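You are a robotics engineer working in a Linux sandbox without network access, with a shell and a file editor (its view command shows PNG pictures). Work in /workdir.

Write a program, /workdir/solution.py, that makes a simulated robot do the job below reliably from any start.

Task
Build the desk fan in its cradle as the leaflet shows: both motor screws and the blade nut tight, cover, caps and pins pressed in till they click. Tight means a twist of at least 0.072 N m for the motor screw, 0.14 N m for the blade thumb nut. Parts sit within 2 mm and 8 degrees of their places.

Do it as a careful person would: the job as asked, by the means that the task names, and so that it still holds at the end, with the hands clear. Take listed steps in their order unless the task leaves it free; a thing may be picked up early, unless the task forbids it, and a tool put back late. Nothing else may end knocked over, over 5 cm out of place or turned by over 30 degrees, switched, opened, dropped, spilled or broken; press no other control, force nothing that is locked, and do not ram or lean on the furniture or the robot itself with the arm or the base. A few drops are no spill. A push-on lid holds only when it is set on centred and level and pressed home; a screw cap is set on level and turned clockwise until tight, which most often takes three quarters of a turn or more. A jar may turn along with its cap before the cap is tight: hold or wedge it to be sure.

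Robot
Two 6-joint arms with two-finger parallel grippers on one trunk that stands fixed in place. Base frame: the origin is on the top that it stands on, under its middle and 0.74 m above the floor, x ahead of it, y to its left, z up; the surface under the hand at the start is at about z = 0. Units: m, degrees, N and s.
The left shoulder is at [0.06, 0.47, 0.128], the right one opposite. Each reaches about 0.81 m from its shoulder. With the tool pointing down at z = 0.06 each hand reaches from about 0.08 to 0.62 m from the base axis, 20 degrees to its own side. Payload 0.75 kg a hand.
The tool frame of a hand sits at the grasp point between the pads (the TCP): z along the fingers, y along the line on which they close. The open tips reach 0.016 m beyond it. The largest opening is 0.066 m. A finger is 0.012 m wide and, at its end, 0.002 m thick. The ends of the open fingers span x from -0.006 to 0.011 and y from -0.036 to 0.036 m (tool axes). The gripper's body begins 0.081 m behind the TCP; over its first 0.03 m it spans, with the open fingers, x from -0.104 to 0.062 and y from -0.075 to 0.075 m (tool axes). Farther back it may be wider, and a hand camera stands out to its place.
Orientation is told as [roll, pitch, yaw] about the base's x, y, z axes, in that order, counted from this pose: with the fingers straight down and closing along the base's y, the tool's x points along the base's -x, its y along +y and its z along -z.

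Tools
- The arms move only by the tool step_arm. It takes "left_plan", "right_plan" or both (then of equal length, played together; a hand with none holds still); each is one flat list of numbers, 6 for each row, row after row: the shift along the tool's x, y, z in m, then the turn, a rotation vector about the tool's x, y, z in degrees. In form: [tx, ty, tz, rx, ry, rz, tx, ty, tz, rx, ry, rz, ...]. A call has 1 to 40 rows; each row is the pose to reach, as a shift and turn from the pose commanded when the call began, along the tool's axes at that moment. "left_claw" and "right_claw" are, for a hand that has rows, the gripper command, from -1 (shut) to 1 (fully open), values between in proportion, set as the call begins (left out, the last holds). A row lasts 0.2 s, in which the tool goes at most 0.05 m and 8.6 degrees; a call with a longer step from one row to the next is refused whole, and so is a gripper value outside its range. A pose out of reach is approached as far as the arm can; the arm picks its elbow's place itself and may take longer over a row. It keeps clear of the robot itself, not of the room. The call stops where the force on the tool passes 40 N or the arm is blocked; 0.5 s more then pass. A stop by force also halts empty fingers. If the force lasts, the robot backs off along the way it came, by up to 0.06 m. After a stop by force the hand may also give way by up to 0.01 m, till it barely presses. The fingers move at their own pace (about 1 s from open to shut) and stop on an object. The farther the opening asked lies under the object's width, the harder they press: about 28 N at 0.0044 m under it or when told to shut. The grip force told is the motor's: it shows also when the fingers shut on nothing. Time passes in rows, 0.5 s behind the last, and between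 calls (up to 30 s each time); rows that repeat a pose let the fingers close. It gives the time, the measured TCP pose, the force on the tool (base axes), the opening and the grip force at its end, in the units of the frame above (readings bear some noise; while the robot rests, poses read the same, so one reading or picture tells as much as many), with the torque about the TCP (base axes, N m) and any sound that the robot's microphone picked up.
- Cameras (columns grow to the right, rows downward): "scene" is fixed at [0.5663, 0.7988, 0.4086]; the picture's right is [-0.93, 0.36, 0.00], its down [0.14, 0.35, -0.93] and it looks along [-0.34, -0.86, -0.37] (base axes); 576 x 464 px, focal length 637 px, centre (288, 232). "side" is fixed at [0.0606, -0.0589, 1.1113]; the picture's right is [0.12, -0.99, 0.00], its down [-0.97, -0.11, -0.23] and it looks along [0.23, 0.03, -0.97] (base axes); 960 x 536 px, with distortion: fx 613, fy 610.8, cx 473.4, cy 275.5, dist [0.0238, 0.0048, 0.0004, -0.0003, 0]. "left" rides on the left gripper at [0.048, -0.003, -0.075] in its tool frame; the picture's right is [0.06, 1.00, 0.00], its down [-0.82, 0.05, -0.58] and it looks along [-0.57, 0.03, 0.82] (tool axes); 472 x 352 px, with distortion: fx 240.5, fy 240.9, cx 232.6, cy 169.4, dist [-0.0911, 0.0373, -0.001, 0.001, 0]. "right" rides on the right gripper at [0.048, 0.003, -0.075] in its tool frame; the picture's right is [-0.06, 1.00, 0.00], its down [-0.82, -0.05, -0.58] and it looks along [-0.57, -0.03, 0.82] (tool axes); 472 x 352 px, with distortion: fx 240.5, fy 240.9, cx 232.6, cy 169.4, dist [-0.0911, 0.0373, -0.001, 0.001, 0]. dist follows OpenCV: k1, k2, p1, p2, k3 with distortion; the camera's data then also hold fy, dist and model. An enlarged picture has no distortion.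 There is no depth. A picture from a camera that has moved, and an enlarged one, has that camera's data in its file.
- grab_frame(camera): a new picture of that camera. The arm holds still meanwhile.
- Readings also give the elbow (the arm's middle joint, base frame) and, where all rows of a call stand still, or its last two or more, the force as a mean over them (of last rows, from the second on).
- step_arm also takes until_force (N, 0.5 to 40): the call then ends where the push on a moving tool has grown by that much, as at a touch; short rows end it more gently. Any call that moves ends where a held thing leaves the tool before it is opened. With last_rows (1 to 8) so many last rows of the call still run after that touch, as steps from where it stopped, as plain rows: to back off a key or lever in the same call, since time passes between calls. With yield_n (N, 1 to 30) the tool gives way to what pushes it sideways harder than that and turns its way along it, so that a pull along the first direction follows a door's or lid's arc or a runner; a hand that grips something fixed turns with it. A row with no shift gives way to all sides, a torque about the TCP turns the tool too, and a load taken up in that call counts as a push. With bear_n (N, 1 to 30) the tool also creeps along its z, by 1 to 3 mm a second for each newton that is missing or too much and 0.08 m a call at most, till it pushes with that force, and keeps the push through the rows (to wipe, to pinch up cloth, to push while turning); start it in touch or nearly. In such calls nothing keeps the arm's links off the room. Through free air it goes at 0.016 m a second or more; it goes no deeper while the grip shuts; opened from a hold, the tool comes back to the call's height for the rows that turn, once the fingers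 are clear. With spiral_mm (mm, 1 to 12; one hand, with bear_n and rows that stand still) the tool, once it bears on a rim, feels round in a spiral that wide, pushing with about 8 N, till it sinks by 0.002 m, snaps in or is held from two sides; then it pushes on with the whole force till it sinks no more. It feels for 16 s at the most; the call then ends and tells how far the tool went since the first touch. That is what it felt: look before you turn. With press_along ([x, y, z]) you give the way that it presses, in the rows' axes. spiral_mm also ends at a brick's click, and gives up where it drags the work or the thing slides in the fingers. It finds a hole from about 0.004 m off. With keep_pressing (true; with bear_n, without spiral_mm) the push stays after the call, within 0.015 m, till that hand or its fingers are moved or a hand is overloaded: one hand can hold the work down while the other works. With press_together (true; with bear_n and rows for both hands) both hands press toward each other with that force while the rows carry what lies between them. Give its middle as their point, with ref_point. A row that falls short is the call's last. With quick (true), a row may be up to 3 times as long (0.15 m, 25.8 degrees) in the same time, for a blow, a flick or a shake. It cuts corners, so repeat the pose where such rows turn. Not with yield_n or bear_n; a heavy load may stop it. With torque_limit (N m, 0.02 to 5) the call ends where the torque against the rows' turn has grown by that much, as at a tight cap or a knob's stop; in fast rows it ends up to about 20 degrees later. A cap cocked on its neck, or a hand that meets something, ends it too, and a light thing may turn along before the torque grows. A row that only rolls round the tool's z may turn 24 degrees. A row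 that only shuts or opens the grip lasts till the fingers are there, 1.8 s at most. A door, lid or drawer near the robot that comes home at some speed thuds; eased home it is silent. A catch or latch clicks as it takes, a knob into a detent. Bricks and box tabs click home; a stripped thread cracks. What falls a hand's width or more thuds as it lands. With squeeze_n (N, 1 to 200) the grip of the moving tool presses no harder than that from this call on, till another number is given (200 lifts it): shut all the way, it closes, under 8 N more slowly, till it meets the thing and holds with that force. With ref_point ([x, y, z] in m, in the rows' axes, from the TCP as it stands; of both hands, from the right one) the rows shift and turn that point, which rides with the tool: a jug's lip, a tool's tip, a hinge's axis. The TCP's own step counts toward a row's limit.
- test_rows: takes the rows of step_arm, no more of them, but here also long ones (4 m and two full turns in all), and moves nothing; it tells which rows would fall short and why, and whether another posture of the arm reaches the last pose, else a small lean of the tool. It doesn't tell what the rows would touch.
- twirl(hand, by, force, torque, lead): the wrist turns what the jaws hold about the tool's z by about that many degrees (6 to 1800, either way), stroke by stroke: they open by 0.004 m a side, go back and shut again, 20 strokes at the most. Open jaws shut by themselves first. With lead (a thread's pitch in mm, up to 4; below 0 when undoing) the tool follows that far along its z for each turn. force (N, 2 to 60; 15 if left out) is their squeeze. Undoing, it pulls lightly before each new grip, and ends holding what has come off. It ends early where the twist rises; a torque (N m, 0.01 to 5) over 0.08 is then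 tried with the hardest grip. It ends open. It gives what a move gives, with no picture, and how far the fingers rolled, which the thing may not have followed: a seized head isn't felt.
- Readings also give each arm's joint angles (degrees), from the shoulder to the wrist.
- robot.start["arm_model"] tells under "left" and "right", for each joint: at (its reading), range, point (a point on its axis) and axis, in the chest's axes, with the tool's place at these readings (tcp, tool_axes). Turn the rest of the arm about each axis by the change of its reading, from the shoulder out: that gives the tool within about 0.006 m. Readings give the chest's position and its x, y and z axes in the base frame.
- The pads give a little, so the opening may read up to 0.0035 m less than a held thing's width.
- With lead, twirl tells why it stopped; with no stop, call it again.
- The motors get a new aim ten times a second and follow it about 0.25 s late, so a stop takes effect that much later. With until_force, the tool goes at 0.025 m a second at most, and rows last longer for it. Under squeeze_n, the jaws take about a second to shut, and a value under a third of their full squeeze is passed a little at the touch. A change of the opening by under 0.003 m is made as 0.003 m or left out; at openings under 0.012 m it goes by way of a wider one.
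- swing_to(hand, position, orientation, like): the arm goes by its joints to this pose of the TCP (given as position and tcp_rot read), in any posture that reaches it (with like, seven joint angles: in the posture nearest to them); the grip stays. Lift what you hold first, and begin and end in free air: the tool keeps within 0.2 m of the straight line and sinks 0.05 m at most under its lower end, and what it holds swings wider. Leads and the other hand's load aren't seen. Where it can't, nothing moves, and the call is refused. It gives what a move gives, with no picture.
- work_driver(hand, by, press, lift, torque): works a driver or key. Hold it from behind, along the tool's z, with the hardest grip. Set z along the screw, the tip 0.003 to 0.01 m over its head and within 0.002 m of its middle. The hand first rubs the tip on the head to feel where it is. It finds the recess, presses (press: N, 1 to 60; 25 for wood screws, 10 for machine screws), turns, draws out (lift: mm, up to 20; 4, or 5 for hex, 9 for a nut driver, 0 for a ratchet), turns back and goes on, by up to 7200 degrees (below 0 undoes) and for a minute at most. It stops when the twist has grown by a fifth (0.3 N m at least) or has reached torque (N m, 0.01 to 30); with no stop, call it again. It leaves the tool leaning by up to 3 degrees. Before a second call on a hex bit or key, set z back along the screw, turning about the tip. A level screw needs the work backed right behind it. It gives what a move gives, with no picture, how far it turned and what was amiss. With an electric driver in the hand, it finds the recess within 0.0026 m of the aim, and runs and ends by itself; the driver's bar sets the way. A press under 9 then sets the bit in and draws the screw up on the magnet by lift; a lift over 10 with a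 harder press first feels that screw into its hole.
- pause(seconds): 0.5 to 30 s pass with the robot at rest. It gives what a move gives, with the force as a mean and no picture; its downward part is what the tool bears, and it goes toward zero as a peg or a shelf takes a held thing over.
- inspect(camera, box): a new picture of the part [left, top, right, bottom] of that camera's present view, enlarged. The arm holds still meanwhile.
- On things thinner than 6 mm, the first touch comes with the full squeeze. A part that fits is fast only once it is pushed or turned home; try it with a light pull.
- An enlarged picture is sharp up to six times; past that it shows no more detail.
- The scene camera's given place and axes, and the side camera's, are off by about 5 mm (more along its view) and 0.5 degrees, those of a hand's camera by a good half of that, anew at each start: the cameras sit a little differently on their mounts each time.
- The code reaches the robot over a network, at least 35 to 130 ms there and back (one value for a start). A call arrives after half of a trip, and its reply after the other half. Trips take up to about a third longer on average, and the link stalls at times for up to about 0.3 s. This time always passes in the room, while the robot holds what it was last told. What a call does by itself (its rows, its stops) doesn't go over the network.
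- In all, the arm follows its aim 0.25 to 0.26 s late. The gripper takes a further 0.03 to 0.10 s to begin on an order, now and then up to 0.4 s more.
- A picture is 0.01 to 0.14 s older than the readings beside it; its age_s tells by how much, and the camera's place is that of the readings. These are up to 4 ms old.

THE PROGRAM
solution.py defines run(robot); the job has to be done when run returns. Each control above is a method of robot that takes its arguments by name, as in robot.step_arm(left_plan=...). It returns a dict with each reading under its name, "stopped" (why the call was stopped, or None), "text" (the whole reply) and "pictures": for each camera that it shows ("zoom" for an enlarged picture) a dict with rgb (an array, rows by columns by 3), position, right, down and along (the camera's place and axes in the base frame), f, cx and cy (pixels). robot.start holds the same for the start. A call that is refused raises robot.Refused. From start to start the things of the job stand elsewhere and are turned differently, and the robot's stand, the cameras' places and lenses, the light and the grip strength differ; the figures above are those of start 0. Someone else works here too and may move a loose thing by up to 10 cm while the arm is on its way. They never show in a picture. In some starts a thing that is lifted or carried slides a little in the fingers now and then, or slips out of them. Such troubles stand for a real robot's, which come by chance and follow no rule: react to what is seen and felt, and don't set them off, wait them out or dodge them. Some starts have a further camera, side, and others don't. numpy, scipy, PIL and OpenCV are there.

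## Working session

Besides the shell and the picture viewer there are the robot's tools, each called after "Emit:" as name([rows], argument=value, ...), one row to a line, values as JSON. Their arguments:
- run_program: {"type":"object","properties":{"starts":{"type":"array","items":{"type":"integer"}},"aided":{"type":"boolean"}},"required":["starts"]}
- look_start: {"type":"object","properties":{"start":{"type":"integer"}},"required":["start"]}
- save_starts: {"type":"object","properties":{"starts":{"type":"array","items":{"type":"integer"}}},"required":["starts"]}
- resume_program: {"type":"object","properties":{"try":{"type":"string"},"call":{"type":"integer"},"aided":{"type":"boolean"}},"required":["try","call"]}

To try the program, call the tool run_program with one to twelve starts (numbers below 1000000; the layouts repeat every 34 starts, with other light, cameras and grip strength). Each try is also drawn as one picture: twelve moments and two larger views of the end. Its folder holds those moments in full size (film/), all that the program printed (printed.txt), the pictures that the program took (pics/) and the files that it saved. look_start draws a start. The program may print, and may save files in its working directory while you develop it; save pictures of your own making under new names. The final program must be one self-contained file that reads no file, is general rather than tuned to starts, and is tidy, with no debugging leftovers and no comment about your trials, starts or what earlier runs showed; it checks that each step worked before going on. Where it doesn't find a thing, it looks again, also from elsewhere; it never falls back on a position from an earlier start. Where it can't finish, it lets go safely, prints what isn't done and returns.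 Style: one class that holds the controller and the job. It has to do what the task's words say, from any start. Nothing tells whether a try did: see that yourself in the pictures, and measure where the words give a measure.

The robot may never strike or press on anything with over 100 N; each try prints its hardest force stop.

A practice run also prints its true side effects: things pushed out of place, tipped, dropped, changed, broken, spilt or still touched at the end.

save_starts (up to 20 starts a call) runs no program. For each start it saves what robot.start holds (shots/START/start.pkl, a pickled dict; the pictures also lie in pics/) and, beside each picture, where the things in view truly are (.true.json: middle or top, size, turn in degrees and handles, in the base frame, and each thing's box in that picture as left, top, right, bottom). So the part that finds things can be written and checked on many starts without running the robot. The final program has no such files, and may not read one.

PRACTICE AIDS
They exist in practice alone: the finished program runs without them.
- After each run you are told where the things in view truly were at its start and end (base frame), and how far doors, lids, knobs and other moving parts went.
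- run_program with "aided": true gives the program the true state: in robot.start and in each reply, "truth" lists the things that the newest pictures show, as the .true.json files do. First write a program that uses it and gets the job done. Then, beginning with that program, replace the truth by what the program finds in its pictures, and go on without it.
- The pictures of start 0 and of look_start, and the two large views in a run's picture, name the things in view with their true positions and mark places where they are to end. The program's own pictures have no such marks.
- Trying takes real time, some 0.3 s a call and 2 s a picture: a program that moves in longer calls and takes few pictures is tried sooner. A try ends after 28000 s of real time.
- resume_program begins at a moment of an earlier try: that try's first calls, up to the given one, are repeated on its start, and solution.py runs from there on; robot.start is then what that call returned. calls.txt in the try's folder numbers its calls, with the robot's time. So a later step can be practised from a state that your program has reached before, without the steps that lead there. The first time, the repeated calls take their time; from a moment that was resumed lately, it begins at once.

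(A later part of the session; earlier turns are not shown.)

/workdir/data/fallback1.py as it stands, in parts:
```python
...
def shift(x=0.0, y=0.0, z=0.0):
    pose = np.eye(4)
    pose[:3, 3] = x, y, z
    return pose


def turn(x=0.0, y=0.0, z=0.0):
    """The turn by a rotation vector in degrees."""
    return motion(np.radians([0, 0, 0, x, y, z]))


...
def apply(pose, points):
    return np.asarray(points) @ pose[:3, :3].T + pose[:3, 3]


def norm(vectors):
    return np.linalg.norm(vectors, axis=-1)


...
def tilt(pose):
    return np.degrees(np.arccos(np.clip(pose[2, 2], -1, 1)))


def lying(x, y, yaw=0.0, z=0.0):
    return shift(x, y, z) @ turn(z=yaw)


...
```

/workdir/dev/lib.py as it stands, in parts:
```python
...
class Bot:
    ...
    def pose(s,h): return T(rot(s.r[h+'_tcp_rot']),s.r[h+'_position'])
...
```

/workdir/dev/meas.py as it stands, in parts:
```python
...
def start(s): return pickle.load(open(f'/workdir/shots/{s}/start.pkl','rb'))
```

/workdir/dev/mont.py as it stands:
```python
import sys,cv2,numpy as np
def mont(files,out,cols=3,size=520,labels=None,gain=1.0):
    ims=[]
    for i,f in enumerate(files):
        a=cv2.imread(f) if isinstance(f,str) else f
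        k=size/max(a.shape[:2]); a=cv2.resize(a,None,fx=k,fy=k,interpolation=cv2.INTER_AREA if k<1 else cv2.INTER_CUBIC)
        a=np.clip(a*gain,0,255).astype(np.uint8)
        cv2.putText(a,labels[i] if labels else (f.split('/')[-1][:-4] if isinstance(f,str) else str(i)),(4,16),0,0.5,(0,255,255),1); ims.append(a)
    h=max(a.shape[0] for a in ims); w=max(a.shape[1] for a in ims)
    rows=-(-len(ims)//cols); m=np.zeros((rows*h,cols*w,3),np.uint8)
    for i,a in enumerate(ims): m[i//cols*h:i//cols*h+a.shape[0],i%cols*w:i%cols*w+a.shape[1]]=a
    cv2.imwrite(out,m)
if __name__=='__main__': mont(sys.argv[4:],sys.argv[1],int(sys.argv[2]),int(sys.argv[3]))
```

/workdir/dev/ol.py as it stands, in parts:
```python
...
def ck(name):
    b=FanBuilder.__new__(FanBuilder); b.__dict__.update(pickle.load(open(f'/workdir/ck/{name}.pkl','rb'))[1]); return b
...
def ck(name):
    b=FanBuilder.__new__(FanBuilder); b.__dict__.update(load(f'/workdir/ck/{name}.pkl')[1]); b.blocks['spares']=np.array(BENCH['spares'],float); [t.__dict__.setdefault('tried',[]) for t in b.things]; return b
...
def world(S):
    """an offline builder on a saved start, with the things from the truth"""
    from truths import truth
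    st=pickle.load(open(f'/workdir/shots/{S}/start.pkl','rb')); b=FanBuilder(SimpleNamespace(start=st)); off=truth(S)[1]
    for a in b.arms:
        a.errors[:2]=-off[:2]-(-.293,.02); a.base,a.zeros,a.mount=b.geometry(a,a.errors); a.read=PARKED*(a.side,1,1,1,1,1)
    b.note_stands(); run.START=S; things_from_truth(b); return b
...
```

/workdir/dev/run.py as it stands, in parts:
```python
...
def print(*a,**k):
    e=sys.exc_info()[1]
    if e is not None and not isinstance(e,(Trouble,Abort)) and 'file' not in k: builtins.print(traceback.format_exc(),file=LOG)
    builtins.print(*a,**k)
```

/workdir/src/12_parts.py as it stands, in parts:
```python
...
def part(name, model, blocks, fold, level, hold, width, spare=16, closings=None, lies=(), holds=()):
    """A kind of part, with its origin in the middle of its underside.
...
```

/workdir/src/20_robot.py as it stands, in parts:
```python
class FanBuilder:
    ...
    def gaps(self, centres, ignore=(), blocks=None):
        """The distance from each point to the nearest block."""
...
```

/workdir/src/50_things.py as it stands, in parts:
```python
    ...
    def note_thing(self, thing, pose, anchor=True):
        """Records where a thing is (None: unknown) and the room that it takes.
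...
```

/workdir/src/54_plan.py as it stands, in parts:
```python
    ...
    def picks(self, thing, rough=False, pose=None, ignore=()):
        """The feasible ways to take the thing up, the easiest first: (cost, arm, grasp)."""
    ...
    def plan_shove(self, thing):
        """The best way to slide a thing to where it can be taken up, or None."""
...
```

```bash
cd /workdir; dev/lq 080 60 | cut -c1-220; grep -n "run.START\|^import run\|^from run" dev/ol.py; grep -n "^def run\|^run\b" src/*.py
```

```text
[821 1236s 529r] ===== speed wheel cap
[821 1236s 529r] >> set_aside speed wheel cap 10
[821 1236s 541r] plan_shove 32.0 right 0 [-164.57 -522.65    8.  ] [-113.57 -434.31    8.  ] lean 50
[821 1236s 541r] >> shove speed wheel cap 10
[842 1282s 562r] >> find speed wheel cap 10
[845 1290s 565r] >> pick speed wheel cap 10 right  lean 20 at [-117.31 -416.12   -0.07]
[865 1311s 578r] >> insert speed wheel cap [ 37.45 -72.85  69.96   0.04  -0.31 -60.07]
[874 1324s 589r] lower 0.2 off [ 0.85 -0.47  0.16  0.36 -0.45  0.71] xy [ 0.02 -0.97]
[878 1329s 592r] ===== front guard
[881 1334s 595r] >> pick front guard 2 right  lean 0 at [ -77.74 -245.56   -0.31]
[892 1347s 602r] >> insert front guard [ 0.18 29.47 49.04 -0.07 -0.39 90.26]
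[910 1374s 625r] lower 6.2 off [ 1.71 -0.29  6.23 -0.28 -0.72 -0.04] xy [0.25 1.68]
[925 1391s 641r] lower 6.5 off [-0.24 -0.31  6.52 -0.06 -0.15 -0.09] xy [ 0.28 -0.26]
[936 1403s 653r] lower 6.7 off [ 0.31  0.25  6.69 -0.05 -0.27 -0.13] xy [-0.29  0.29]
[949 1417s 667r] lower -0.1 off [-0.72  1.55 -0.13  0.17  0.35  0.15] xy [-1.55 -0.73]
[954 1421s 672r] locate housing 1 False share 0.00 ex 0.00 n 0 moved [-0.  -0.  -0.2  0.   0.   0. ] ERR [ 0.4  0.5 -0.6]
[955 1423s 672r] ===== push pins
[955 1423s 672r] >> set_aside push pin 13
[955 1423s 674r] >> pick push pin 13 right rough lean 10 at [ 237.11 -285.54    2.22]
[982 1474s 704r] lower -0.3 off [-0.37  0.18  0.36  0.17  0.06 -0.04] xy [-0.45 -0.04]
[985 1478s 706r] >> find push pin 13
[991 1490s 716r] examine [-139.   60.] [0] (12,) like 0.77 -> push pin [-139.47   61.47    5.  ] tilt 80 yaw -150 ERR [0.5 0.5 0. 
[991 1490s 716r] >> pick push pin 13 right  lean 20 at [-125.8    69.31    2.22]
[1015 1522s 730r] >> insert push pin [ 58.62 -28.48  53.12   0.32  -0.18 -49.74]
[1027 1547s 746r] lower -0.3 off [ 2.23 -1.26 -0.26  0.25 -0.88  0.56] xy [ 0.48 -2.52]
[1044 1572s 762r] press [1.6, 0.7, 0.1, -0.6, -0.9, -7.5, -7.7, -7.7]
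[1046 1575s 764r] thumb push pin 13 True
[1046 1575s 765r] >> pick push pin 14 right  lean 20 at [ 184.24 -407.91    2.22]
[1071 1601s 776r] >> insert push pin [-57.77 -29.01  52.53   0.39  -0.07 -89.74]
[1082 1622s 790r] lower 0.8 off [ 1.05 -0.26  0.81  0.55 -0.3   0.61] xy [-0.26 -1.06]
[1099 1649s 810r] press [1.4, 0.9, 0.7, 0.6, -0.0, -7.2, -6.9, -7.0]
[1101 1652s 812r] thumb push pin 14 True
[1101 1652s 812r] >> set_aside push pin 15
[1101 1652s 813r] >> pick push pin 15 left rough lean 10 at [-83.63 -11.63   2.22]
[1127 1692s 831r] lower -0.6 off [-0.78 -0.53  0.87  0.02  0.2   0.09] xy [-1.13  0.04]
[1130 1696s 832r] >> find push pin 15
[1136 1712s 842r] examine [-141.   44.] [0] (12,) like 0.83 -> push pin [-140.93   43.3     5.  ] tilt 80 yaw 151 ERR [ 0.1  0.3 -
[1136 1712s 843r] >> pick push pin 15 left  lean 20 at [-127.1    35.74    2.22]
[1159 1751s 856r] >> insert push pin [-58.3   87.39  52.95   0.13  -0.34  30.26]
[1176 1777s 876r] lower -0.2 off [ 1.77  0.56 -0.18 -0.49 -1.05 -0.42] xy [1.25 1.38]
[1192 1801s 890r] press [3.4, 0.1, -0.5, -1.0, -6.0, -7.8, -7.8, -7.8]
[1194 1804s 892r] thumb push pin 15 True
[1194 1804s 893r] >> pick push pin 16 right  lean 40 at [ 121.66 -278.73    2.22]
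[1219 1831s 904r] >> insert push pin [ 58.1   87.91  53.54   0.36  -0.13 -69.74]
[1234 1856s 922r] lower -0.2 off [ 2.06 -0.24 -0.16  0.53 -0.6   0.52] xy [ 0.48 -2.02]
[1249 1880s 937r] press [0.6, -1.5, -4.9, -8.3, -8.4, -8.5]
[1251 1884s 939r] thumb push pin 16 True
[1252 1885s 939r] ===== hub cap
[1252 1885s 939r] >> pick hub cap 8 right  lean 10 at [  -1.27 -520.58    0.26]
[1274 1912s 950r] >> insert hub cap [   0.06   29.38   74.04    0.44    0.08 -129.74]
[1293 1940s 966r] lower 0.9 off [-0.11  0.56  0.93  0.01  0.12 -0.02] xy [ 0.49 -0.28]
[1306 1957s 978r] press [2.0, -0.4, -1.4, -1.4, -1.4]
[1308 1960s 980r] thumb hub cap 8 True
3:import run
4:from run import *
96:    b.note_stands(); run.START=S; things_from_truth(b); return b
src/60_job.py:284:def run(robot):
```

```bash
cd /workdir; sed -i 's/^import run$/import run as RUNMOD/; s/run.START=S/RUNMOD.START=S/' dev/ol.py
dev/py <<'E'
import time
for S in range(24):
    b=world(S); out=[]
    for t in b.things[1:]:
        if t.part in (SCREW,PIN): continue
        d=min(norm(t.pose[:2,3]-a.base[:2,3]) for a in b.arms)/MM
        c=min((p[0] for p in b.picks(t,True)),default=np.inf)
        if c>12 or d<190: out.append(f'{t.part.name} d{d:.0f} c{c:.0f} at {np.round(t.pose[:2,3]/MM)}')
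    print(S,np.round(b.right.base[:2,3]/MM),'; '.join(out))
E
```

```text
0 [-257. -425.] battery d519 cinf at [217. 303.]; speed wheel cap d177 c1 at [-118. -315.]; hub cap d135 c3 at [-123. -441.]
1 [-257. -425.] battery cover d182 c1 at [ -79. -461.]; speed wheel cap d489 cinf at [ 158. -166.]
2 [-257. -425.] motor d472 cinf at [170. 315.]; speed wheel cap d154 c2 at [-114. -482.]
3 [-207. -425.] blade nut d452 cinf at [149. 237.]
4 [-257. -475.] speed board d126 c3 at [-202. -362.]; hub cap d154 c1 at [-103. -474.]
5 [-257. -425.] battery cover d160 c6 at [-109. -487.]
6 [-257. -425.] blade nut d593 cinf at [281. 266.]; battery cover d173 c1 at [ -84. -418.]
7 [-257. -425.] 
8 [-257. -425.] speed wheel cap d184 c0 at [ -74. -408.]
9 [-257. -425.] battery d620 cinf at [303. 250.]; blade nut d528 cinf at [175. 211.]; battery cover d147 c11 at [-113. -398.]
10 [-257. -425.] rotor d527 cinf at [ 250. -283.]; hub cap d131 c3 at [-129. -395.]
11 [-207. -475.] speed wheel cap d173 c1 at [ -34. -483.]
12 [-257. -425.] 
13 [-257. -425.] motor d524 cinf at [206. 269.]
14 [-257. -425.] 
15 [-257. -425.] battery cover d177 c2 at [ -82. -398.]
16 [-257. -475.] battery cover d179 c3 at [ -79. -498.]
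17 [-207. -475.] speed board d452 cinf at [ 153. -202.]; speed wheel cap d179 c1 at [ -60. -373.]; hub cap d135 c3 at [-193. -341.]
18 [-257. -425.] battery d498 cinf at [156. 236.]; hub cap d171 c1 at [-118. -326.]
19 [-257. -425.] motor d519 cinf at [226. 324.]; hub cap d146 c1 at [-239. -280.]
20 [-257. -425.] speed board d167 c1 at [-223. -262.]; blade nut d624 cinf at [162.  52.]; speed wheel cap d137 c3 at [-142. -499.]
21 [-257. -425.] motor d501 cinf at [166. 247.]; speed wheel cap d154 c1 at [-175. -295.]; hub cap d152 c2 at [-107. -448.]
22 [-257. -425.] motor d526 cinf at [218. 289.]; battery d464 cinf at [107. 228.]; speed wheel cap d128 cinf at [-151. -497.]
23 [-257. -425.] battery d390 cinf at [101. 361.]; speed wheel cap d162 c1 at [-113. -500.]
```

```bash
cd /workdir; cat > dev/ring.py <<'E'
from ol import *
import time
b=ck('56_survey'); rng=np.random.default_rng(int(sys.argv[1]))
keep=b.things[0]
for t in b.things[1:]: b.blocks.pop(t.name,None)
for a in b.arms: a.read=a.parked.copy()
base=b.right.base[:2,3]
for P in eval(sys.argv[2]):
    t=b.the(P)
    for k in range(int(sys.argv[3])):
        for _ in range(1000):
            ang=rng.uniform(-45,120); d=rng.uniform(100,175); yaw=rng.uniform(0,360)
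            X=lying(*(base+d*MM*np.array([np.cos(ang*DEG),np.sin(ang*DEG)])),yaw)
            if P is PIN: X=X@shift(z=.005)@turn(y=80)@shift(z=-.016)
            pts=apply(X,P.model.points)
            g=b.gaps(pts*(1,1,0),blocks=b.blocks['right base'][:1]).min()/MM
            if 6<g<22 and pts[:,1].min()>-.56: break
        b.note_thing(t,X); t.tried=[]
        c=min((p[0] for p in b.picks(t,True)),default=np.inf); s=''
        if c>AWKWARD:
            t0=time.time(); w=b.plan_shove(t); s='NONE' if w is None else f'shove {w.cost:.0f} open {w.opening/MM:.0f} lean {180-tilt(w.start):.0f} run {norm(w.end[:3,3]-w.start[:3,3])/MM:.0f} ({time.time()-t0:.0f}s)'
        print(P.name,f'ang {ang:.0f} d {d:.0f} gap {g:.0f} yaw {yaw:.0f} pick {c:.0f}',s,flush=True)
        b.blocks.pop(t.name)
E
cd dev; (timeout 550 python3 ring.py 1 "[WHEEL,HUB,BOARD,COVER]" 8 > /tmp/r1.txt 2>&1 &) ; timeout 550 python3 ring.py 2 "[NUT,MOTOR,BATTERY,PIN,ROTOR]" 7 > /tmp/r2.txt 2>&1; sleep 20; cat /tmp/r1.txt /tmp/r2.txt
```

```text
speed wheel cap ang 92 d 131 gap 13 yaw 198 pick 2 
speed wheel cap ang 1 d 136 gap 18 yaw 353 pick 2 
speed wheel cap ang -38 d 140 gap 16 yaw 165 pick 4 
speed wheel cap ang 39 d 138 gap 15 yaw 271 pick 3 
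speed wheel cap ang 103 d 132 gap 11 yaw 212 pick 2 
speed wheel cap ang -18 d 128 gap 7 yaw 114 pick 4 
speed wheel cap ang 11 d 141 gap 21 yaw 71 pick 2 
speed wheel cap ang 15 d 134 gap 13 yaw 132 pick 3 
hub cap ang 80 d 145 gap 20 yaw 330 pick 1 
hub cap ang 69 d 138 gap 11 yaw 28 pick 2 
hub cap ang 82 d 139 gap 15 yaw 54 pick 2 
hub cap ang 18 d 138 gap 11 yaw 6 pick 3 
hub cap ang 78 d 133 gap 8 yaw 75 pick 2 
hub cap ang 83 d 140 gap 16 yaw 220 pick 2 
hub cap ang -20 d 138 gap 12 yaw 52 pick 3 
hub cap ang 62 d 145 gap 18 yaw 12 pick 2 
speed board ang 26 d 151 gap 15 yaw 56 pick 2 
speed board ang 108 d 147 gap 15 yaw 42 pick 1 
speed board ang 59 d 146 gap 10 yaw 12 pick 2 
speed board ang 66 d 152 gap 20 yaw 59 pick 1 
speed board ang 1 d 141 gap 11 yaw 201 pick 2 
speed board ang 111 d 149 gap 21 yaw 211 pick 1 
speed board ang -0 d 143 gap 16 yaw 290 pick 2 
speed board ang 106 d 139 gap 9 yaw 109 pick 2 
battery cover ang 111 d 161 gap 10 yaw 353 pick 2 
battery cover ang 75 d 165 gap 8 yaw 18 pick 2 
battery cover ang 108 d 166 gap 6 yaw 49 pick 2 
battery cover ang 23 d 152 gap 13 yaw 119 pick 8 
battery cover ang 27 d 165 gap 16 yaw 138 pick 2 
battery cover ang 97 d 169 gap 13 yaw 337 pick 1 
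battery cover ang 28 d 144 gap 6 yaw 293 pick 8 
battery cover ang -18 d 162 gap 11 yaw 279 pick 5 
blade nut ang 63 d 142 gap 21 yaw 54 pick 2 
blade nut ang 92 d 137 gap 21 yaw 249 pick 2 
blade nut ang 11 d 139 gap 20 yaw 78 pick 2 
blade nut ang 81 d 131 gap 13 yaw 71 pick 2 
blade nut ang -29 d 134 gap 12 yaw 176 pick 4 
blade nut ang 57 d 138 gap 16 yaw 337 pick 2 
blade nut ang 69 d 142 gap 21 yaw 15 pick 2 
motor ang -10 d 133 gap 11 yaw 109 pick inf shove 6 open 54 lean 20 run 25 (5s)
motor ang 48 d 158 gap 18 yaw 23 pick 1 
motor ang -15 d 134 gap 14 yaw 241 pick 5 
motor ang 19 d 133 gap 12 yaw 290 pick inf shove 6 open 54 lean 20 run 50 (6s)
motor ang 47 d 154 gap 13 yaw 69 pick 1 
motor ang 14 d 152 gap 15 yaw 31 pick 1 
motor ang 113 d 153 gap 15 yaw 266 pick 1 
battery ang 67 d 137 gap 18 yaw 329 pick 7 
battery ang 2 d 137 gap 12 yaw 321 pick 3 
battery ang -5 d 135 gap 12 yaw 128 pick 5 
battery ang -14 d 136 gap 17 yaw 65 pick 10 
battery ang 87 d 146 gap 21 yaw 102 pick 1 
battery ang -20 d 132 gap 7 yaw 215 pick 4 
battery ang -4 d 145 gap 19 yaw 157 pick 2 
push pin ang -38 d 147 gap 21 yaw 177 pick 7 
push pin ang -5 d 139 gap 18 yaw 153 pick 4 
push pin ang 91 d 134 gap 14 yaw 100 pick 2 
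push pin ang -37 d 139 gap 16 yaw 93 pick 8 
push pin ang 26 d 133 gap 11 yaw 255 pick 6 
push pin ang 12 d 137 gap 15 yaw 25 pick 2 
push pin ang 18 d 129 gap 12 yaw 262 pick 8 
rotor ang 17 d 174 gap 7 yaw 265 pick 1 
rotor ang -5 d 169 gap 9 yaw 144 pick 1 
rotor ang 71 d 174 gap 6 yaw 44 pick 1 
rotor ang 52 d 171 gap 8 yaw 198 pick 1 
rotor ang 15 d 171 gap 7 yaw 236 pick 1 
rotor ang 39 d 174 gap 8 yaw 260 pick 1 
rotor ang -1 d 169 gap 6 yaw 208 pick 1 
```

```bash
cd /workdir; awk '$1>=324 && $1<=346' runs/079_start56/joints.txt | cut -c1-200; dev/lt 079_start57 "TROUBLE" 6 14 2 | cut -c1-200; echo; dev/lt 079_start54 "TROUBLE" 5 10 4 | cut -c1-200
```

```text
325 left go_and_see 6 0 -61.461 45.93 46.546 0.755 86.207 -104.722 -70.871 24.878 57.18 3.944 79.152 -114.497 -70.795 24.806 57.278 4.038 79.221 -114.51 -70.928 23.564 57.503 3.978 79.093 -114.711
331 left go_and_see 8 0 -70.995 24.541 57.782 4.445 78.957 -114.93 -39.603 31.699 53.351 -42.023 87.192 -104.735 -39.536 31.779 52.637 -41.973 87.572 -104.991 -39.486 31.725 52.932 -42.09 87.379 -104.
338 left pick 40 0 -39.504 31.823 52.564 -42.165 87.589 -104.801 -53.986 47.57 42.813 6.534 81.81 141.647 -53.795 47.596 42.405 6.08 81.787 141.919 -54.085 47.62 42.642 6.471 81.542 141.858
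340 left pick 2 0 -53.795 47.596 42.405 6.08 81.787 141.919 -53.739 48.827 44.322 6.537 79.011 141.574 -53.912 48.52 44.653 6.778 78.892 141.29 -53.964 48.825 45.051 6.786 78.699 141.338
342 left recover 1 1 -53.912 48.52 44.653 6.778 78.892 141.29 -53.912 48.52 44.653 6.778 78.892 141.29 -53.906 48.56 44.885 6.844 78.677 141.325 -53.936 47.929 44.981 6.793 78.765 141.291
346 left go_and_see 4 0 -54.47 47.307 33.918 6.634 90.922 142.79 -58.195 41.772 55.629 17.653 70.308 132.171 -58.245 42.09 55.513 17.606 70.691 132.246 -58.324 40.66 55.752 17.692 70.384 132.222
[658 1018s] settle 0.42
[660 1020s] press [-0.1]
[669 1033s] settle 0.24
[671 1035s] press [0.0]
[677 1046s] settle 0.05
[679 1048s] press [-0.1]
[680 1051s] TROUBLE stopped in row 7 (left hand): the torque grew by the amount asked; the commanded pose is now the measured one
[684 1055s] tighten True
[688 1061s] ===== battery
[688 1061s] >> set_aside battery 6
[688 1061s] plan_shove 4.5 left 0.06491740251685942 [126.64 360.06 10.31] [81.64 282.12 10.31] lean 10
[688 1061s] >> shove battery 6
[702 1090s] settle 0.54
[705 1095s] TROUBLE stopped in row 4 (left hand): the held thing left the tool; the commanded pose is now the measured one
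[705 1095s] >> recover
[710 1102s] >> find battery 6
[713 1107s] locate battery 6 True share 0.78 ex 0.74 n 120 moved [0.07 0.87 -0.47 -0.52 0.71 2.86] ERR [11.9 -0.3 -0.7]
[713 1107s] >> set_aside battery 6
[713 1107s] plan_shove 17.7 left 0 [46.74 370.63 1.16] [108.74 370.63 1.16] lean 40
[713 1107s] >> shove battery 6
[728 1142s] settle 0.49
[733 1153s] >> find battery 6
[736 1160s] locate battery 6 True share 1.00 ex 0.89 n 155 moved [0.72 0.27 0.75 0.13 -0.42 -1.59] ERR [0.5 0.1 0.1]
[736 1160s] >> set_aside battery 6
[736 1160s] >> pick battery 6 left rough lean 10 at [134.44 370.99 0.06]
[749 1174s] locate battery 6 True share 1.00 ex 0.80 n 150 moved [-0.07 0.22 0.31 0.22 -0.03 -0.04] ERR [0.4 0.2 0.4]
[751 1175s] locate battery 6 True share 1.00 ex 0.78 n 149 moved [0.26 -0.01 0.36 0.12 -0.1 -0.03] ERR [0.6 0.2 0.4]
[752 1176s] settle 0.90

[228 403s] locate housing 1 True share 0.90 ex 0.65 n 527 moved [0.03 0.36 -0.24 0.12 0.07 0.05] ERR [0.9 0.7 -0.7]
[232 408s] settle 0.59
[235 411s] settle 0.37
[238 414s] check_load housing w 0.0334 share 0.84 ex 0.58 n 324 moved [-0.16 -0.01 0.33 -0.19 0.22 -0.06] ERR [0.6 1.1 -0. ]
[238 414s] >> insert housing [0. 0. 8. 0. 0. 0.]
[239 416s] TROUBLE stopped in row 5 (left hand): the held thing left the tool; the commanded pose is now the measured one
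[239 416s] >> recover
[239 416s] >> find housing 1
[239 416s] changes housing 1 []
[245 425s] examine [-119. 227.] [0] (35, np.True_) like 0.75 -> housing [-128.09 237.39 23.45] tilt 0 yaw 42 ERR [0.9 0.4 -0.5]
[245 425s] >> pick housing 1 left lean 0 at [-128.09 237.39 0. ]
[249 462s] locate housing 1 True share 0.95 ex 0.71 n 789 moved [2.09 -0.17 -0.09 0.03 -0.11 4.97] ERR [0.6 0.5 -0.6]
[251 465s] locate housing 1 True share 0.94 ex 0.64 n 543 moved [-0.21 -0.16 -0.09 0.03 -0.15 0.05] ERR [0.6 0.2 -0.6]
[252 466s] settle 0.32
[253 468s] settle 0.37
[256 470s] check_load housing w 0.0334 share 0.89 ex 0.56 n 358 moved [-0.38 0.03 0. 0.02 0.22 -0.02] ERR [-0.2 -0.1 -0.5]
--
[269 489s] lower -0.3 off [0.08 -0.18 -0.32 0.05 -0.03 -0.07] xy [0.08 -0.18]
[273 493s] locate housing 1 True share 0.85 ex 0.58 n 509 moved [2.63 0.09 -0.41 0.09 -0.2 5.15] ERR [-0.5 -0.5 -0.7]
[274 494s] ===== motor
[274 494s] >> pick motor 5 left lean 0 at [121.01 329.63 0.43]
[288 509s] locate motor 5 False share 0.21 ex 0.10 n 61 moved [-0.31 -0.42 -1.37 -0.08 -0.07 1.25] ERR [-48. 46.7 0.4]
[288 509s] TROUBLE the motor isn't where it was
[288 509s] >> recover
[288 509s] >> find motor 5
[291 514s] locate motor 5 False share 0.29 ex 0.15 n 79 moved [-0.97 1.39 -0.61 2.85 2.68 1. ] ERR [-48. 46.7 0.4]
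[293 516s] locate motor 5 False share 0.26 ex 0.15 n 73 moved [1.05 -0.09 -0.94 0.1 -1.68 1.77] ERR [-48. 46.7 0.4]
[297 525s] examine [121. 330.] [0] (12,) like 0.18 -> None
[303 544s] settle 0.34
[313 552s] settle 0.57
[317 552s] changes motor 5 []
[321 560s] examine [121. 330.] [0] (35, np.False_) like 0.24 -> None
[326 582s] detect motor [169.13 282.44 0.56 0.19 -0.02 164.45]
--
[741 1146s] press [-0.1]
[749 1159s] settle 0.26
[751 1161s] press [-0.1]
[758 1173s] settle 0.07
[760 1175s] press [-0.4]
[761 1178s] TROUBLE stopped in row 7 (left hand): the torque grew by the amount asked; the commanded pose is now the measured one
[767 1184s] tighten True
[771 1190s] ===== battery
[771 1190s] >> set_aside battery 6
[771 1190s] >> pick battery 6 left rough lean 0 at [63.98 249.89 0.19]
[785 1204s] locate battery 6 True share 1.00 ex 0.89 n 155 moved [0.32 -0.16 0.16 0.04 -0.38 -0.01] ERR [0.3 -0.1 0.3]
[787 1206s] locate battery 6 True share 1.00 ex 0.90 n 155 moved [0.3 -0.09 0.41 0.1 -0.19 -0.01] ERR [0.6 0. 0.6]
[788 1207s] settle 0.60
[792 1212s] settle 1.73
[795 1215s] check_load battery w 0.0362 share 1.00 ex 0.93 n 131 moved [0.14 0.03 0.09 0.16 -0.19 -0.07] ERR [0.9 0.9 0.8]
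[797 1222s] check_load battery w 0.0362 share 1.00 ex 0.93 n 131 moved [0.13 0.04 0.14 0.16 -0.26 -0.04] ERR [-0.4 -0.1 -0.4]
--
[1000 1475s] >> pick front guard 2 right lean 0 at [-2.61 -221.48 -0.14]
[1003 1480s] locate front guard 2 True share 0.96 ex 0.80 n 416 moved [-0.27 0.04 0.51 -0.07 -0.07 0.06] ERR [0.1 -0.4 0.4]
[1005 1482s] locate front guard 2 True share 0.95 ex 0.75 n 379 moved [0.16 -0.04 0.47 -0.03 -0.01 -0.07] ERR [0.2 -0.5 0.3]
[1008 1485s] settle 0.25
[1009 1486s] settle 0.12
[1011 1490s] TROUBLE stopped in row 6 (right hand): the held thing left the tool; the commanded pose is now the measured one
[1011 1490s] >> recover
[1016 1496s] >> find front guard 2
[1016 1496s] changes front guard 2 []
[1021 1505s] examine [-3. -222.] [0] (35, np.True_) like 0.76 -> front guard [-3.63 -219.95 17.1 ] tilt 0 yaw -87 ERR [0.4 0.1 -0. ]
[1024 1518s] locate housing 1 True share 0.98 ex 0.75 n 603 moved [-0.21 0.1 0.09 0.1 -0.12 0.11] ERR [-0.6 -0.4 -0.4]
[1024 1518s] >> pick front guard 2 right lean 0 at [-3.63 -219.95 0. ]
[1027 1524s] locate front guard 2 True share 0.98 ex 0.82 n 428 moved [-0.41 -0.19 0.13 0.07 -0.16 -0.01] ERR [0.1 -0.5 0.1]
[1029 1526s] locate front guard 2 True share 0.96 ex 0.75 n 379 moved [-0.04 -0.08 0.36 0.04 0. 0.01] ERR [0. -0.5 0.4]
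[1030 1527s] settle 0.74
[1034 1532s] settle 1.21
```

```bash
cd /workdir; cat src/50_things.py
```

```text
    # ---------------------------------------------------------------- things

    def add_thing(self, part, pose):
        thing = SimpleNamespace(part=part, name=f"{part.name} {len(self.things)}", fitted=False, tight=False, stuck=False,
                                fallen=False, since=0, tried=[])
        self.things.append(thing)
        self.note_thing(thing, pose)
        return thing

    def note_thing(self, thing, pose, anchor=True):
        """Records where a thing is (None: unknown) and the room that it takes.

        anchor: whether later looks are to keep to this height.
        """
        thing.pose, part = pose, thing.part
        if pose is None:
            self.blocks.pop(thing.name, None)
            return
        if anchor:
            thing.height = apply(pose, part.model.middle)[2]
        if tilt(pose) < 12:
            blocks = (HOLLOW if part is HOUSING and thing.fitted else part.blocks) + (0, 0, heading(pose), 0, 0, 0, pose[2, 3] / MM)
            blocks[:, :2] = apply(pose, blocks[:, :3] * (MM, MM, 0))[:, :2] / MM
        else:
            thing.pose = belly_down(pose) if part.lies and tilt(pose) < 168 else pose
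            balls = part.balls[part.balls[:, 3] > MM] if part.lies else part.balls
            (x, y, z), r = apply(pose, balls[:, :3]).T / MM, balls[:, 3] / MM
            blocks = np.c_[x, y, 0 * r, r, r, r, z + r]
        self.blocks[thing.name] = blocks

    def all_of(self, part):
        return [thing for thing in self.things if thing.part is part]

    def the(self, part):
        return self.all_of(part)[0]

    @staticmethod
    def middle(thing):
        return apply(thing.pose, thing.part.model.middle)

    def screens(self, arm, thing):
        """The other things that may hide some of the thing from the arm's camera."""
        screens = [(CRADLE, shift())] * bool(thing.part.lies)
        for other in self.things:
            if arm.load is not None and other is arm.load.thing:
                if other is not thing:
                    screens.append((other.part.model, self.tool(arm) @ arm.load.pose))
            elif other is not thing and other.name in self.blocks:
                apart = norm(other.pose[:2, 3] - thing.pose[:2, 3])
                if apart < other.part.radius + thing.part.radius + 0.03:
                    screens.append((WHIRL if other.part is ROTOR and other.fitted else other.part.model, other.pose))
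        return screens

    def close_up(self, arm, part, pose, margin):
        return self.picture(arm, apply(pose, part.balls[:, :3]), margin + part.balls[:, 3].max() / MM)

    @staticmethod
    def slack(part, aside, up, lean, spin):
        return aside, aside, up, lean, lean, spin if part.fold else 0.01

    def locate(self, arm, thing, radius, askew=False):
        """Fits a thing in a new picture; it is sought that far (mm) from where it was.

        askew: whether it may also be higher or lower, or tilted.
        """
        part, screens, upright = thing.part, self.screens(arm, thing), tilt(thing.pose) < 30 or not thing.part.lies
        picture = self.close_up(arm, part, thing.pose, radius + 3)
        guesses = [thing.pose]
        if radius > 3:
            yaws = (0,) if upright and not part.fold else range(0, 360 // part.fold, 4) if upright and radius > 10 else (-5, 0, 5)
            guesses += self.search(part.model, picture, thing.pose, radius, yaws, 1, 2, screens)
        free, reach, least = 8 if radius > 3 else 2, 2 + askew, 0.0
        if part is SCREW and upright:
            leans = [shift(z=0.016) @ turn(x, y) @ shift(z=-0.016) for x, y in ((0, 0), (10, 0), (-10, 0), (0, 10), (0, -10))]
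            guesses, reach, least = [guess @ lean for guess in guesses for lean in leans], 1.2, 0.6 if askew else 0.48
        slack = self.slack(part, free, *(3, 4) if askew else (1.5, 0.4), free) if upright else (1, 8, 8, 10, 2, 0.01)
        fits = [self.fit(part.model, [picture], guess, slack, reach, screens,
                         raised(guess, thing.height - apply(guess, part.model.middle)[2])) for guess in guesses]
        best = max(fits, key=lambda fit: fit.merit)
        clear = self.proof(part.model, best.pose, picture, screens) > best.shown * (0.3 if part is SCREW else 0.45)
        if clear and best.share > 0.5 and best.exact > least and best.count > (50 if thing.fitted else 25):
            self.note_thing(thing, best.pose, askew)
            return True
        return False

    def look_at(self, thing, askew=False):
        """Takes a camera to where the thing was; returns the arm that then sees it, or None."""
        middle = self.middle(thing)
        for arm in self.nearer(middle):
            if self.go_and_see(arm, middle, 0.14 + thing.part.radius, middle[2] + 0.05, scatter=10):
                return arm if self.locate(arm, thing, 12, askew) else None
        return None

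    def check_load(self, arm):
        """Fits the held thing in a new picture; tells whether it was seen."""
        load, part = arm.load, arm.load.part
        if not self.holds(arm):
            raise Trouble(f"the {part.name} isn't held")
        picture = self.close_up(arm, part, self.tool(arm) @ load.pose, 7)
        details = [self.picture(arm, apply(picture.tool @ load.pose, [(0, 0, 0), (0, 0, 0.06)]), 10, 6)] if part is DRIVER else []
        pivot, small = picture.tool @ shift(*FINGER_ENDS), part in (SCREW, PIN)
        slack = self.slack(part, 2, 1.5, 6 if small else 3, 3)
        near = list(itertools.product((0, 1, -1)[:3 if part is SCREW else 1], (0,), (0, 6, -6), (0, 6, -6)[:3 if small else 1], (0,)))
        far = [(*slid, 0, 0) for slid in itertools.product((0, 4, -4), (0, 4, -3), (0, 12, -12, 24, -24)) if any(slid)]
        far += itertools.product((0,), (0,), (0, 12, -12), (0,), (10, -10, 20, -20))
        fits = []
        for slides, least in ((near, 0.85 if small else 0.6), (far, 0.7 if small else 0.45)):
            for x, z, lean, roll, skew in slides:
                moved = pivot @ shift(x * MM, 0, z * MM) @ turn(roll, lean, skew) @ shift(*-FINGER_ENDS)
                fit = self.fit(part.model, [picture, *details], moved @ load.pose, slack, 1.2 if part is SCREW else 2.5,
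                               prior=picture.tool @ load.taken if slides is near else None)
                fits.append((fit.merit * (1 if slides is near else 0.8), slides is far, fit))
            _, slid, best = max(fits, key=lambda item: item[0])
            if best.share > least and best.count > 20:
                load.pose = inverse(picture.tool) @ best.pose
                if slid or norm(step_of(inverse(load.taken) @ load.pose) / UNITS / slack) > 2.5:
                    load.taken = load.pose
                return True
        return False

    @staticmethod
    def holds(arm):
        return arm.load.width - min(5 * MM, arm.load.width / 2) < arm.width < arm.load.width + 3.5 * MM

    # ------------------------------------------------------------- searching

    @staticmethod
    def attitudes(part, tumbled):
        """How a loose part may lie at the origin, each with the turns on the level that make it look different.

        tumbled: whether it may be propped up any way.
        """
        if part.lies:
            lies = [(part.level, lean) for lean in range(180, 40 if part is TIPPED_MOTOR else 0, -22)] if tumbled else part.lies
            return [(lie(part, height, lean), range(0, 360 if 10 < lean < 170 else 1, 8)) for height, lean in lies]
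        pitch = 360 // (part.fold or 360)
        leans = [shift(z=0.009 * lean * part.radius) @ turn(y=lean) @ turn(z=spin)
                 for lean in (17, 34, 51)[:3 if tumbled else 1] for spin in range(0, pitch, 45 if tumbled else 60)]
        return [(shift(), range(0, pitch, 5))] + [(lean, range(0, 360, 5 if part.fold else 45)) for lean in leans]

    def likeness(self, part, pictures, guess, screens):
        """How well all the pictures bear out the part near the guess, and its fit in each."""
        poses, slack = [guess] * len(pictures), self.slack(part, 6, 6, 14, 14)
        for reach in (3, 1):
            fits = [self.fit(part.model, [picture], pose, slack, reach, screens) for picture, pose in zip(pictures, poses)]
            poses = [fit.pose for fit in fits]
        found = sum(fit.exact * fit.shown + self.proof(part.model, fit.pose, picture, screens) for picture, fit in zip(pictures, fits))
        apart = step_of(shift(*-part.model.middle) @ inverse(poses[0]) @ poses[-1] @ shift(*part.model.middle)) / UNITS
        balls, fixtures = part.balls[part.balls[:, 3] > MM * bool(part.lies)], [self.blocks[name] for name in ("plate", "brackets", "rack")]
        sunk = max(min((balls[:, 3] - self.gaps(apply(pose, balls[:, :3]), blocks=np.vstack(fixtures))).max() for pose in poses),
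                   -self.gaps(apply(poses[0], part.model.middle)) - 3 * MM) / MM
        share = found / (2 * max(sum(fit.shown for fit in fits), 130) + 20) - max(sunk - 2, 0) / 20
        return share - max(norm(apart[3:5]) - 8, 0) / 100 - max(norm(apart[:3]) - 5, 0) / 50, fits

    def seen(self, kinds, pictures, rests, radius, tumbled):
        """The kind and pose of a loose part that all the pictures show that near (mm) to a resting place, or None."""
        screens = [(CRADLE, shift())] + [(thing.part.model, thing.pose) for thing in self.things if thing.fitted and thing.part is not ROTOR]
        best, kind = (0.61, ()), None
        for part, picture, rest in itertools.product(kinds, pictures, rests):
            grain = max(part.radius / (22 * MM), radius / 25, 1)
            guesses = [guess for pose, yaws in self.attitudes(part, tumbled)
                       for guess in self.search(part.model, picture, shift(*rest) @ pose, radius, yaws, grain, 2)]
            fits = [self.fit(part.model, [picture], guess, self.slack(part, 6, 6, 14, 14), 2.5 * grain, screens) for guess in guesses]
            for rough in sorted(fits, key=lambda fit: -fit.merit)[:4 if tumbled else 3]:
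                result = self.likeness(part, pictures, rough.pose, screens)
                if result[0] > best[0]:
                    best, kind = result, part
        views = [(picture, fit.pose) for picture, fit in zip(pictures, best[1]) if fit.count > 30]
        if not views:
            return None
        middles = np.array([apply(pose, kind.model.middle) for _, pose in views])
        rays = unit(middles - [inverse(picture.view)[:3, 3] for picture, _ in views])
        weights = np.eye(3) - 0.9 * rays[:, :, None] * rays[:, None]
        middle = np.linalg.solve(weights.sum(0), np.einsum("nij,nj->i", weights, middles))
        return SimpleNamespace(part=kind, pose=self.at_rest(kind, middle, blend(views[0][1], views[-1][1], 0.5)))

    def at_rest(self, part, middle, attitude):
        """The pose of a part with that middle and attitude, made exact if it is nearly flat on the bench or the cradle."""
        (x, y, _), height, lean = attitude[:3, 2], middle[2] / MM, tilt(attitude)
        plate = 8 * (self.gaps(middle * (1, 1, 0), blocks=self.blocks["plate"]) < 0)
        usual = (part.lies[0], part.lies[-1]) if part.lies else [(part.model.middle[2] / MM, 0)]
        flats = [(flat + rise, slope) for flat, slope in usual for rise in (0, plate)]
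        height, lean = next((flat for flat in flats if abs(flat[0] - height) < 2.6 and abs(flat[1] - lean) < 4), (height - 0.7, lean))
        pose = lying(*middle[:2], np.degrees(np.arctan2(y, x))) @ lie(part, height, lean)
        return pose if part.lies else pose @ turn(z=heading(inverse(pose) @ attitude))

    def examine(self, kinds, spot, floors, radius=10, tumbled=False):
        """Finds out from two sides how a loose part lies on one of the floors, that near (mm) to a spot; or None."""
        part = kinds[0]
        reach = max(part.model.middle[2], part.radius) + 3 * MM
        radius = max(radius, kinds[-1].radius / MM * bool(kinds[-1].lies))
        rests = np.array([(*spot, floor * MM) for floor in sorted(floors)])
        points = rests + (0, 0, part.level * MM)
        for arm in self.nearer(spot):
            pictures = [self.picture(arm, points, radius + reach / MM) for slant in ((12, 22), (12, -22))
                        if self.go_and_see(arm, points[-1], 0.12 + reach + radius * MM, points[-1, 2] + 0.05, slant, 7)]
            if pictures:
                return self.seen(kinds, pictures, rests, radius, tumbled)
        return None

    def remember(self, arm, thing):
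        """Takes two pictures of the cradle, against which a small thing will stand out should it fall there."""
        if thing.part.radius < 0.05 and thing.part is not DRIVER:
            self.scenes = {thing.name: [(arm, self.panorama(arm)) for aside in (20, -20)
                                        if self.go_and_see(arm, (0.025, 0, 0.03), 0.31, 0.15, (10, aside), 4)]}

    def changes(self, thing):
        """The places round the cradle where something of the thing's size has turned up since it was taken."""
        size = min(max(thing.part.radius, thing.part.model.middle[2]), 0.025)
        grid = np.mgrid[-0.16:0.19:0.003, -0.19:0.19:0.003, 0.003:0.09:0.003].reshape(3, -1).T
        score = np.full(len(grid), float(thing.name in self.scenes))
        for arm, before in self.scenes.get(thing.name, ()):
            self.park(self.other(arm))
            self.travel(arm, before.read + arm.zeros, rest=2)
            self.set_claw(arm, OPEN)
            self.settle(arm, before.tool, 0.6)
            after = self.panorama(arm)
            change = np.pad(cv2.GaussianBlur(self.difference(before, after), (0, 0), size * after.f / 0.6), 1, constant_values=0.04)
            columns, rows = np.clip(self.project(after, grid)[0] + 1.5, 0, np.array(change.shape[::-1]) - 1).astype(int).T
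            score *= change[rows, columns]
        grid, score, middles = grid[score > 0.01], score[score > 0.01], []
        for middle in grid[np.argsort(-score)][:20000]:
            if len(middles) < 3 and all(norm(middle - other) > 2 * size for other in middles) \
                    and -2 * MM < min(self.gaps(middle), middle[2]) < size + 3 * MM:
                middles.append(middle)
        return middles

    def known(self, found):
        """Whether what was found is a thing whose place is known already."""
        return any(norm(self.middle(found) - self.middle(thing)) < 0.006 for thing in self.all_of(found.part) if thing.pose is not None)

    def strays(self, kinds, pictures, floors=(0,)):
        """Yields what the pictures lead to of loose parts that aren't known yet."""
        tried = []
        for part, floor in itertools.product(kinds, floors):
            for middle in self.suspects(part, pictures, floor):
                known = [self.middle(thing) for thing in self.all_of(part) if thing.pose is not None]
                if all(norm(middle - other) > 0.011 for other in known + tried):
                    tried.append(middle)
                    found = self.examine(kinds, middle[:2], [floor])
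                    if found and not self.known(found):
                        yield found

    def find_pins(self, pictures):
        lost = [pin for pin in self.all_of(PIN) if pin.pose is None]
        for pin, found in zip(lost, self.strays([PIN], pictures)):
            self.note_thing(pin, found.pose)

    def sightings(self, thing, spot):
        """Yields what ever wider looks find of a thing: at a spot, in the cradle, round about, all over the bench."""
        kinds = [MOTOR, TIPPED_MOTOR] if thing.part in (MOTOR, TIPPED_MOTOR) else [thing.part]
        rounds = [SPOTS, [(x + 0.06, y - 0.07) for x, y in SPOTS]]
        if spot is not None:
            if not thing.fallen:
                yield self.examine(kinds, spot, self.floors([spot], 0.012 + thing.part.radius / 2), 12)
            for middle in self.changes(thing):
                yield self.examine(kinds, middle[:2], [middle[2] / MM - kinds[-1].level], 10, True)
            yield self.examine(kinds, spot, self.floors([spot], 0.035 + thing.part.radius / 2), 35, thing.part.radius > 0.05)
            rounds = [[spot], spot + 0.08 * np.array(CORNERS)] + rounds
        for spots in rounds:
            pictures = self.sweep(spots)
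            if pictures:
                yield from self.strays(kinds, pictures, self.floors(spots, 0.09))

    def find(self, thing):
        """Looks for a thing where it was last, then farther and farther off."""
        last, spot = thing.pose, None if thing.pose is None else self.middle(thing)[:2]
        if last is not None and not thing.fallen and tilt(last) < 30 and (self.look_at(thing, True) or self.look_at(thing, True)):
            return
        self.note_thing(thing, None)
        for found in self.sightings(thing, spot):
            if found and not self.known(found):
                thing.part, thing.fallen = found.part, False
                return self.note_thing(thing, found.pose)
        self.note_thing(thing, last)
        raise Trouble(f"the {thing.part.name} wasn't found")
```

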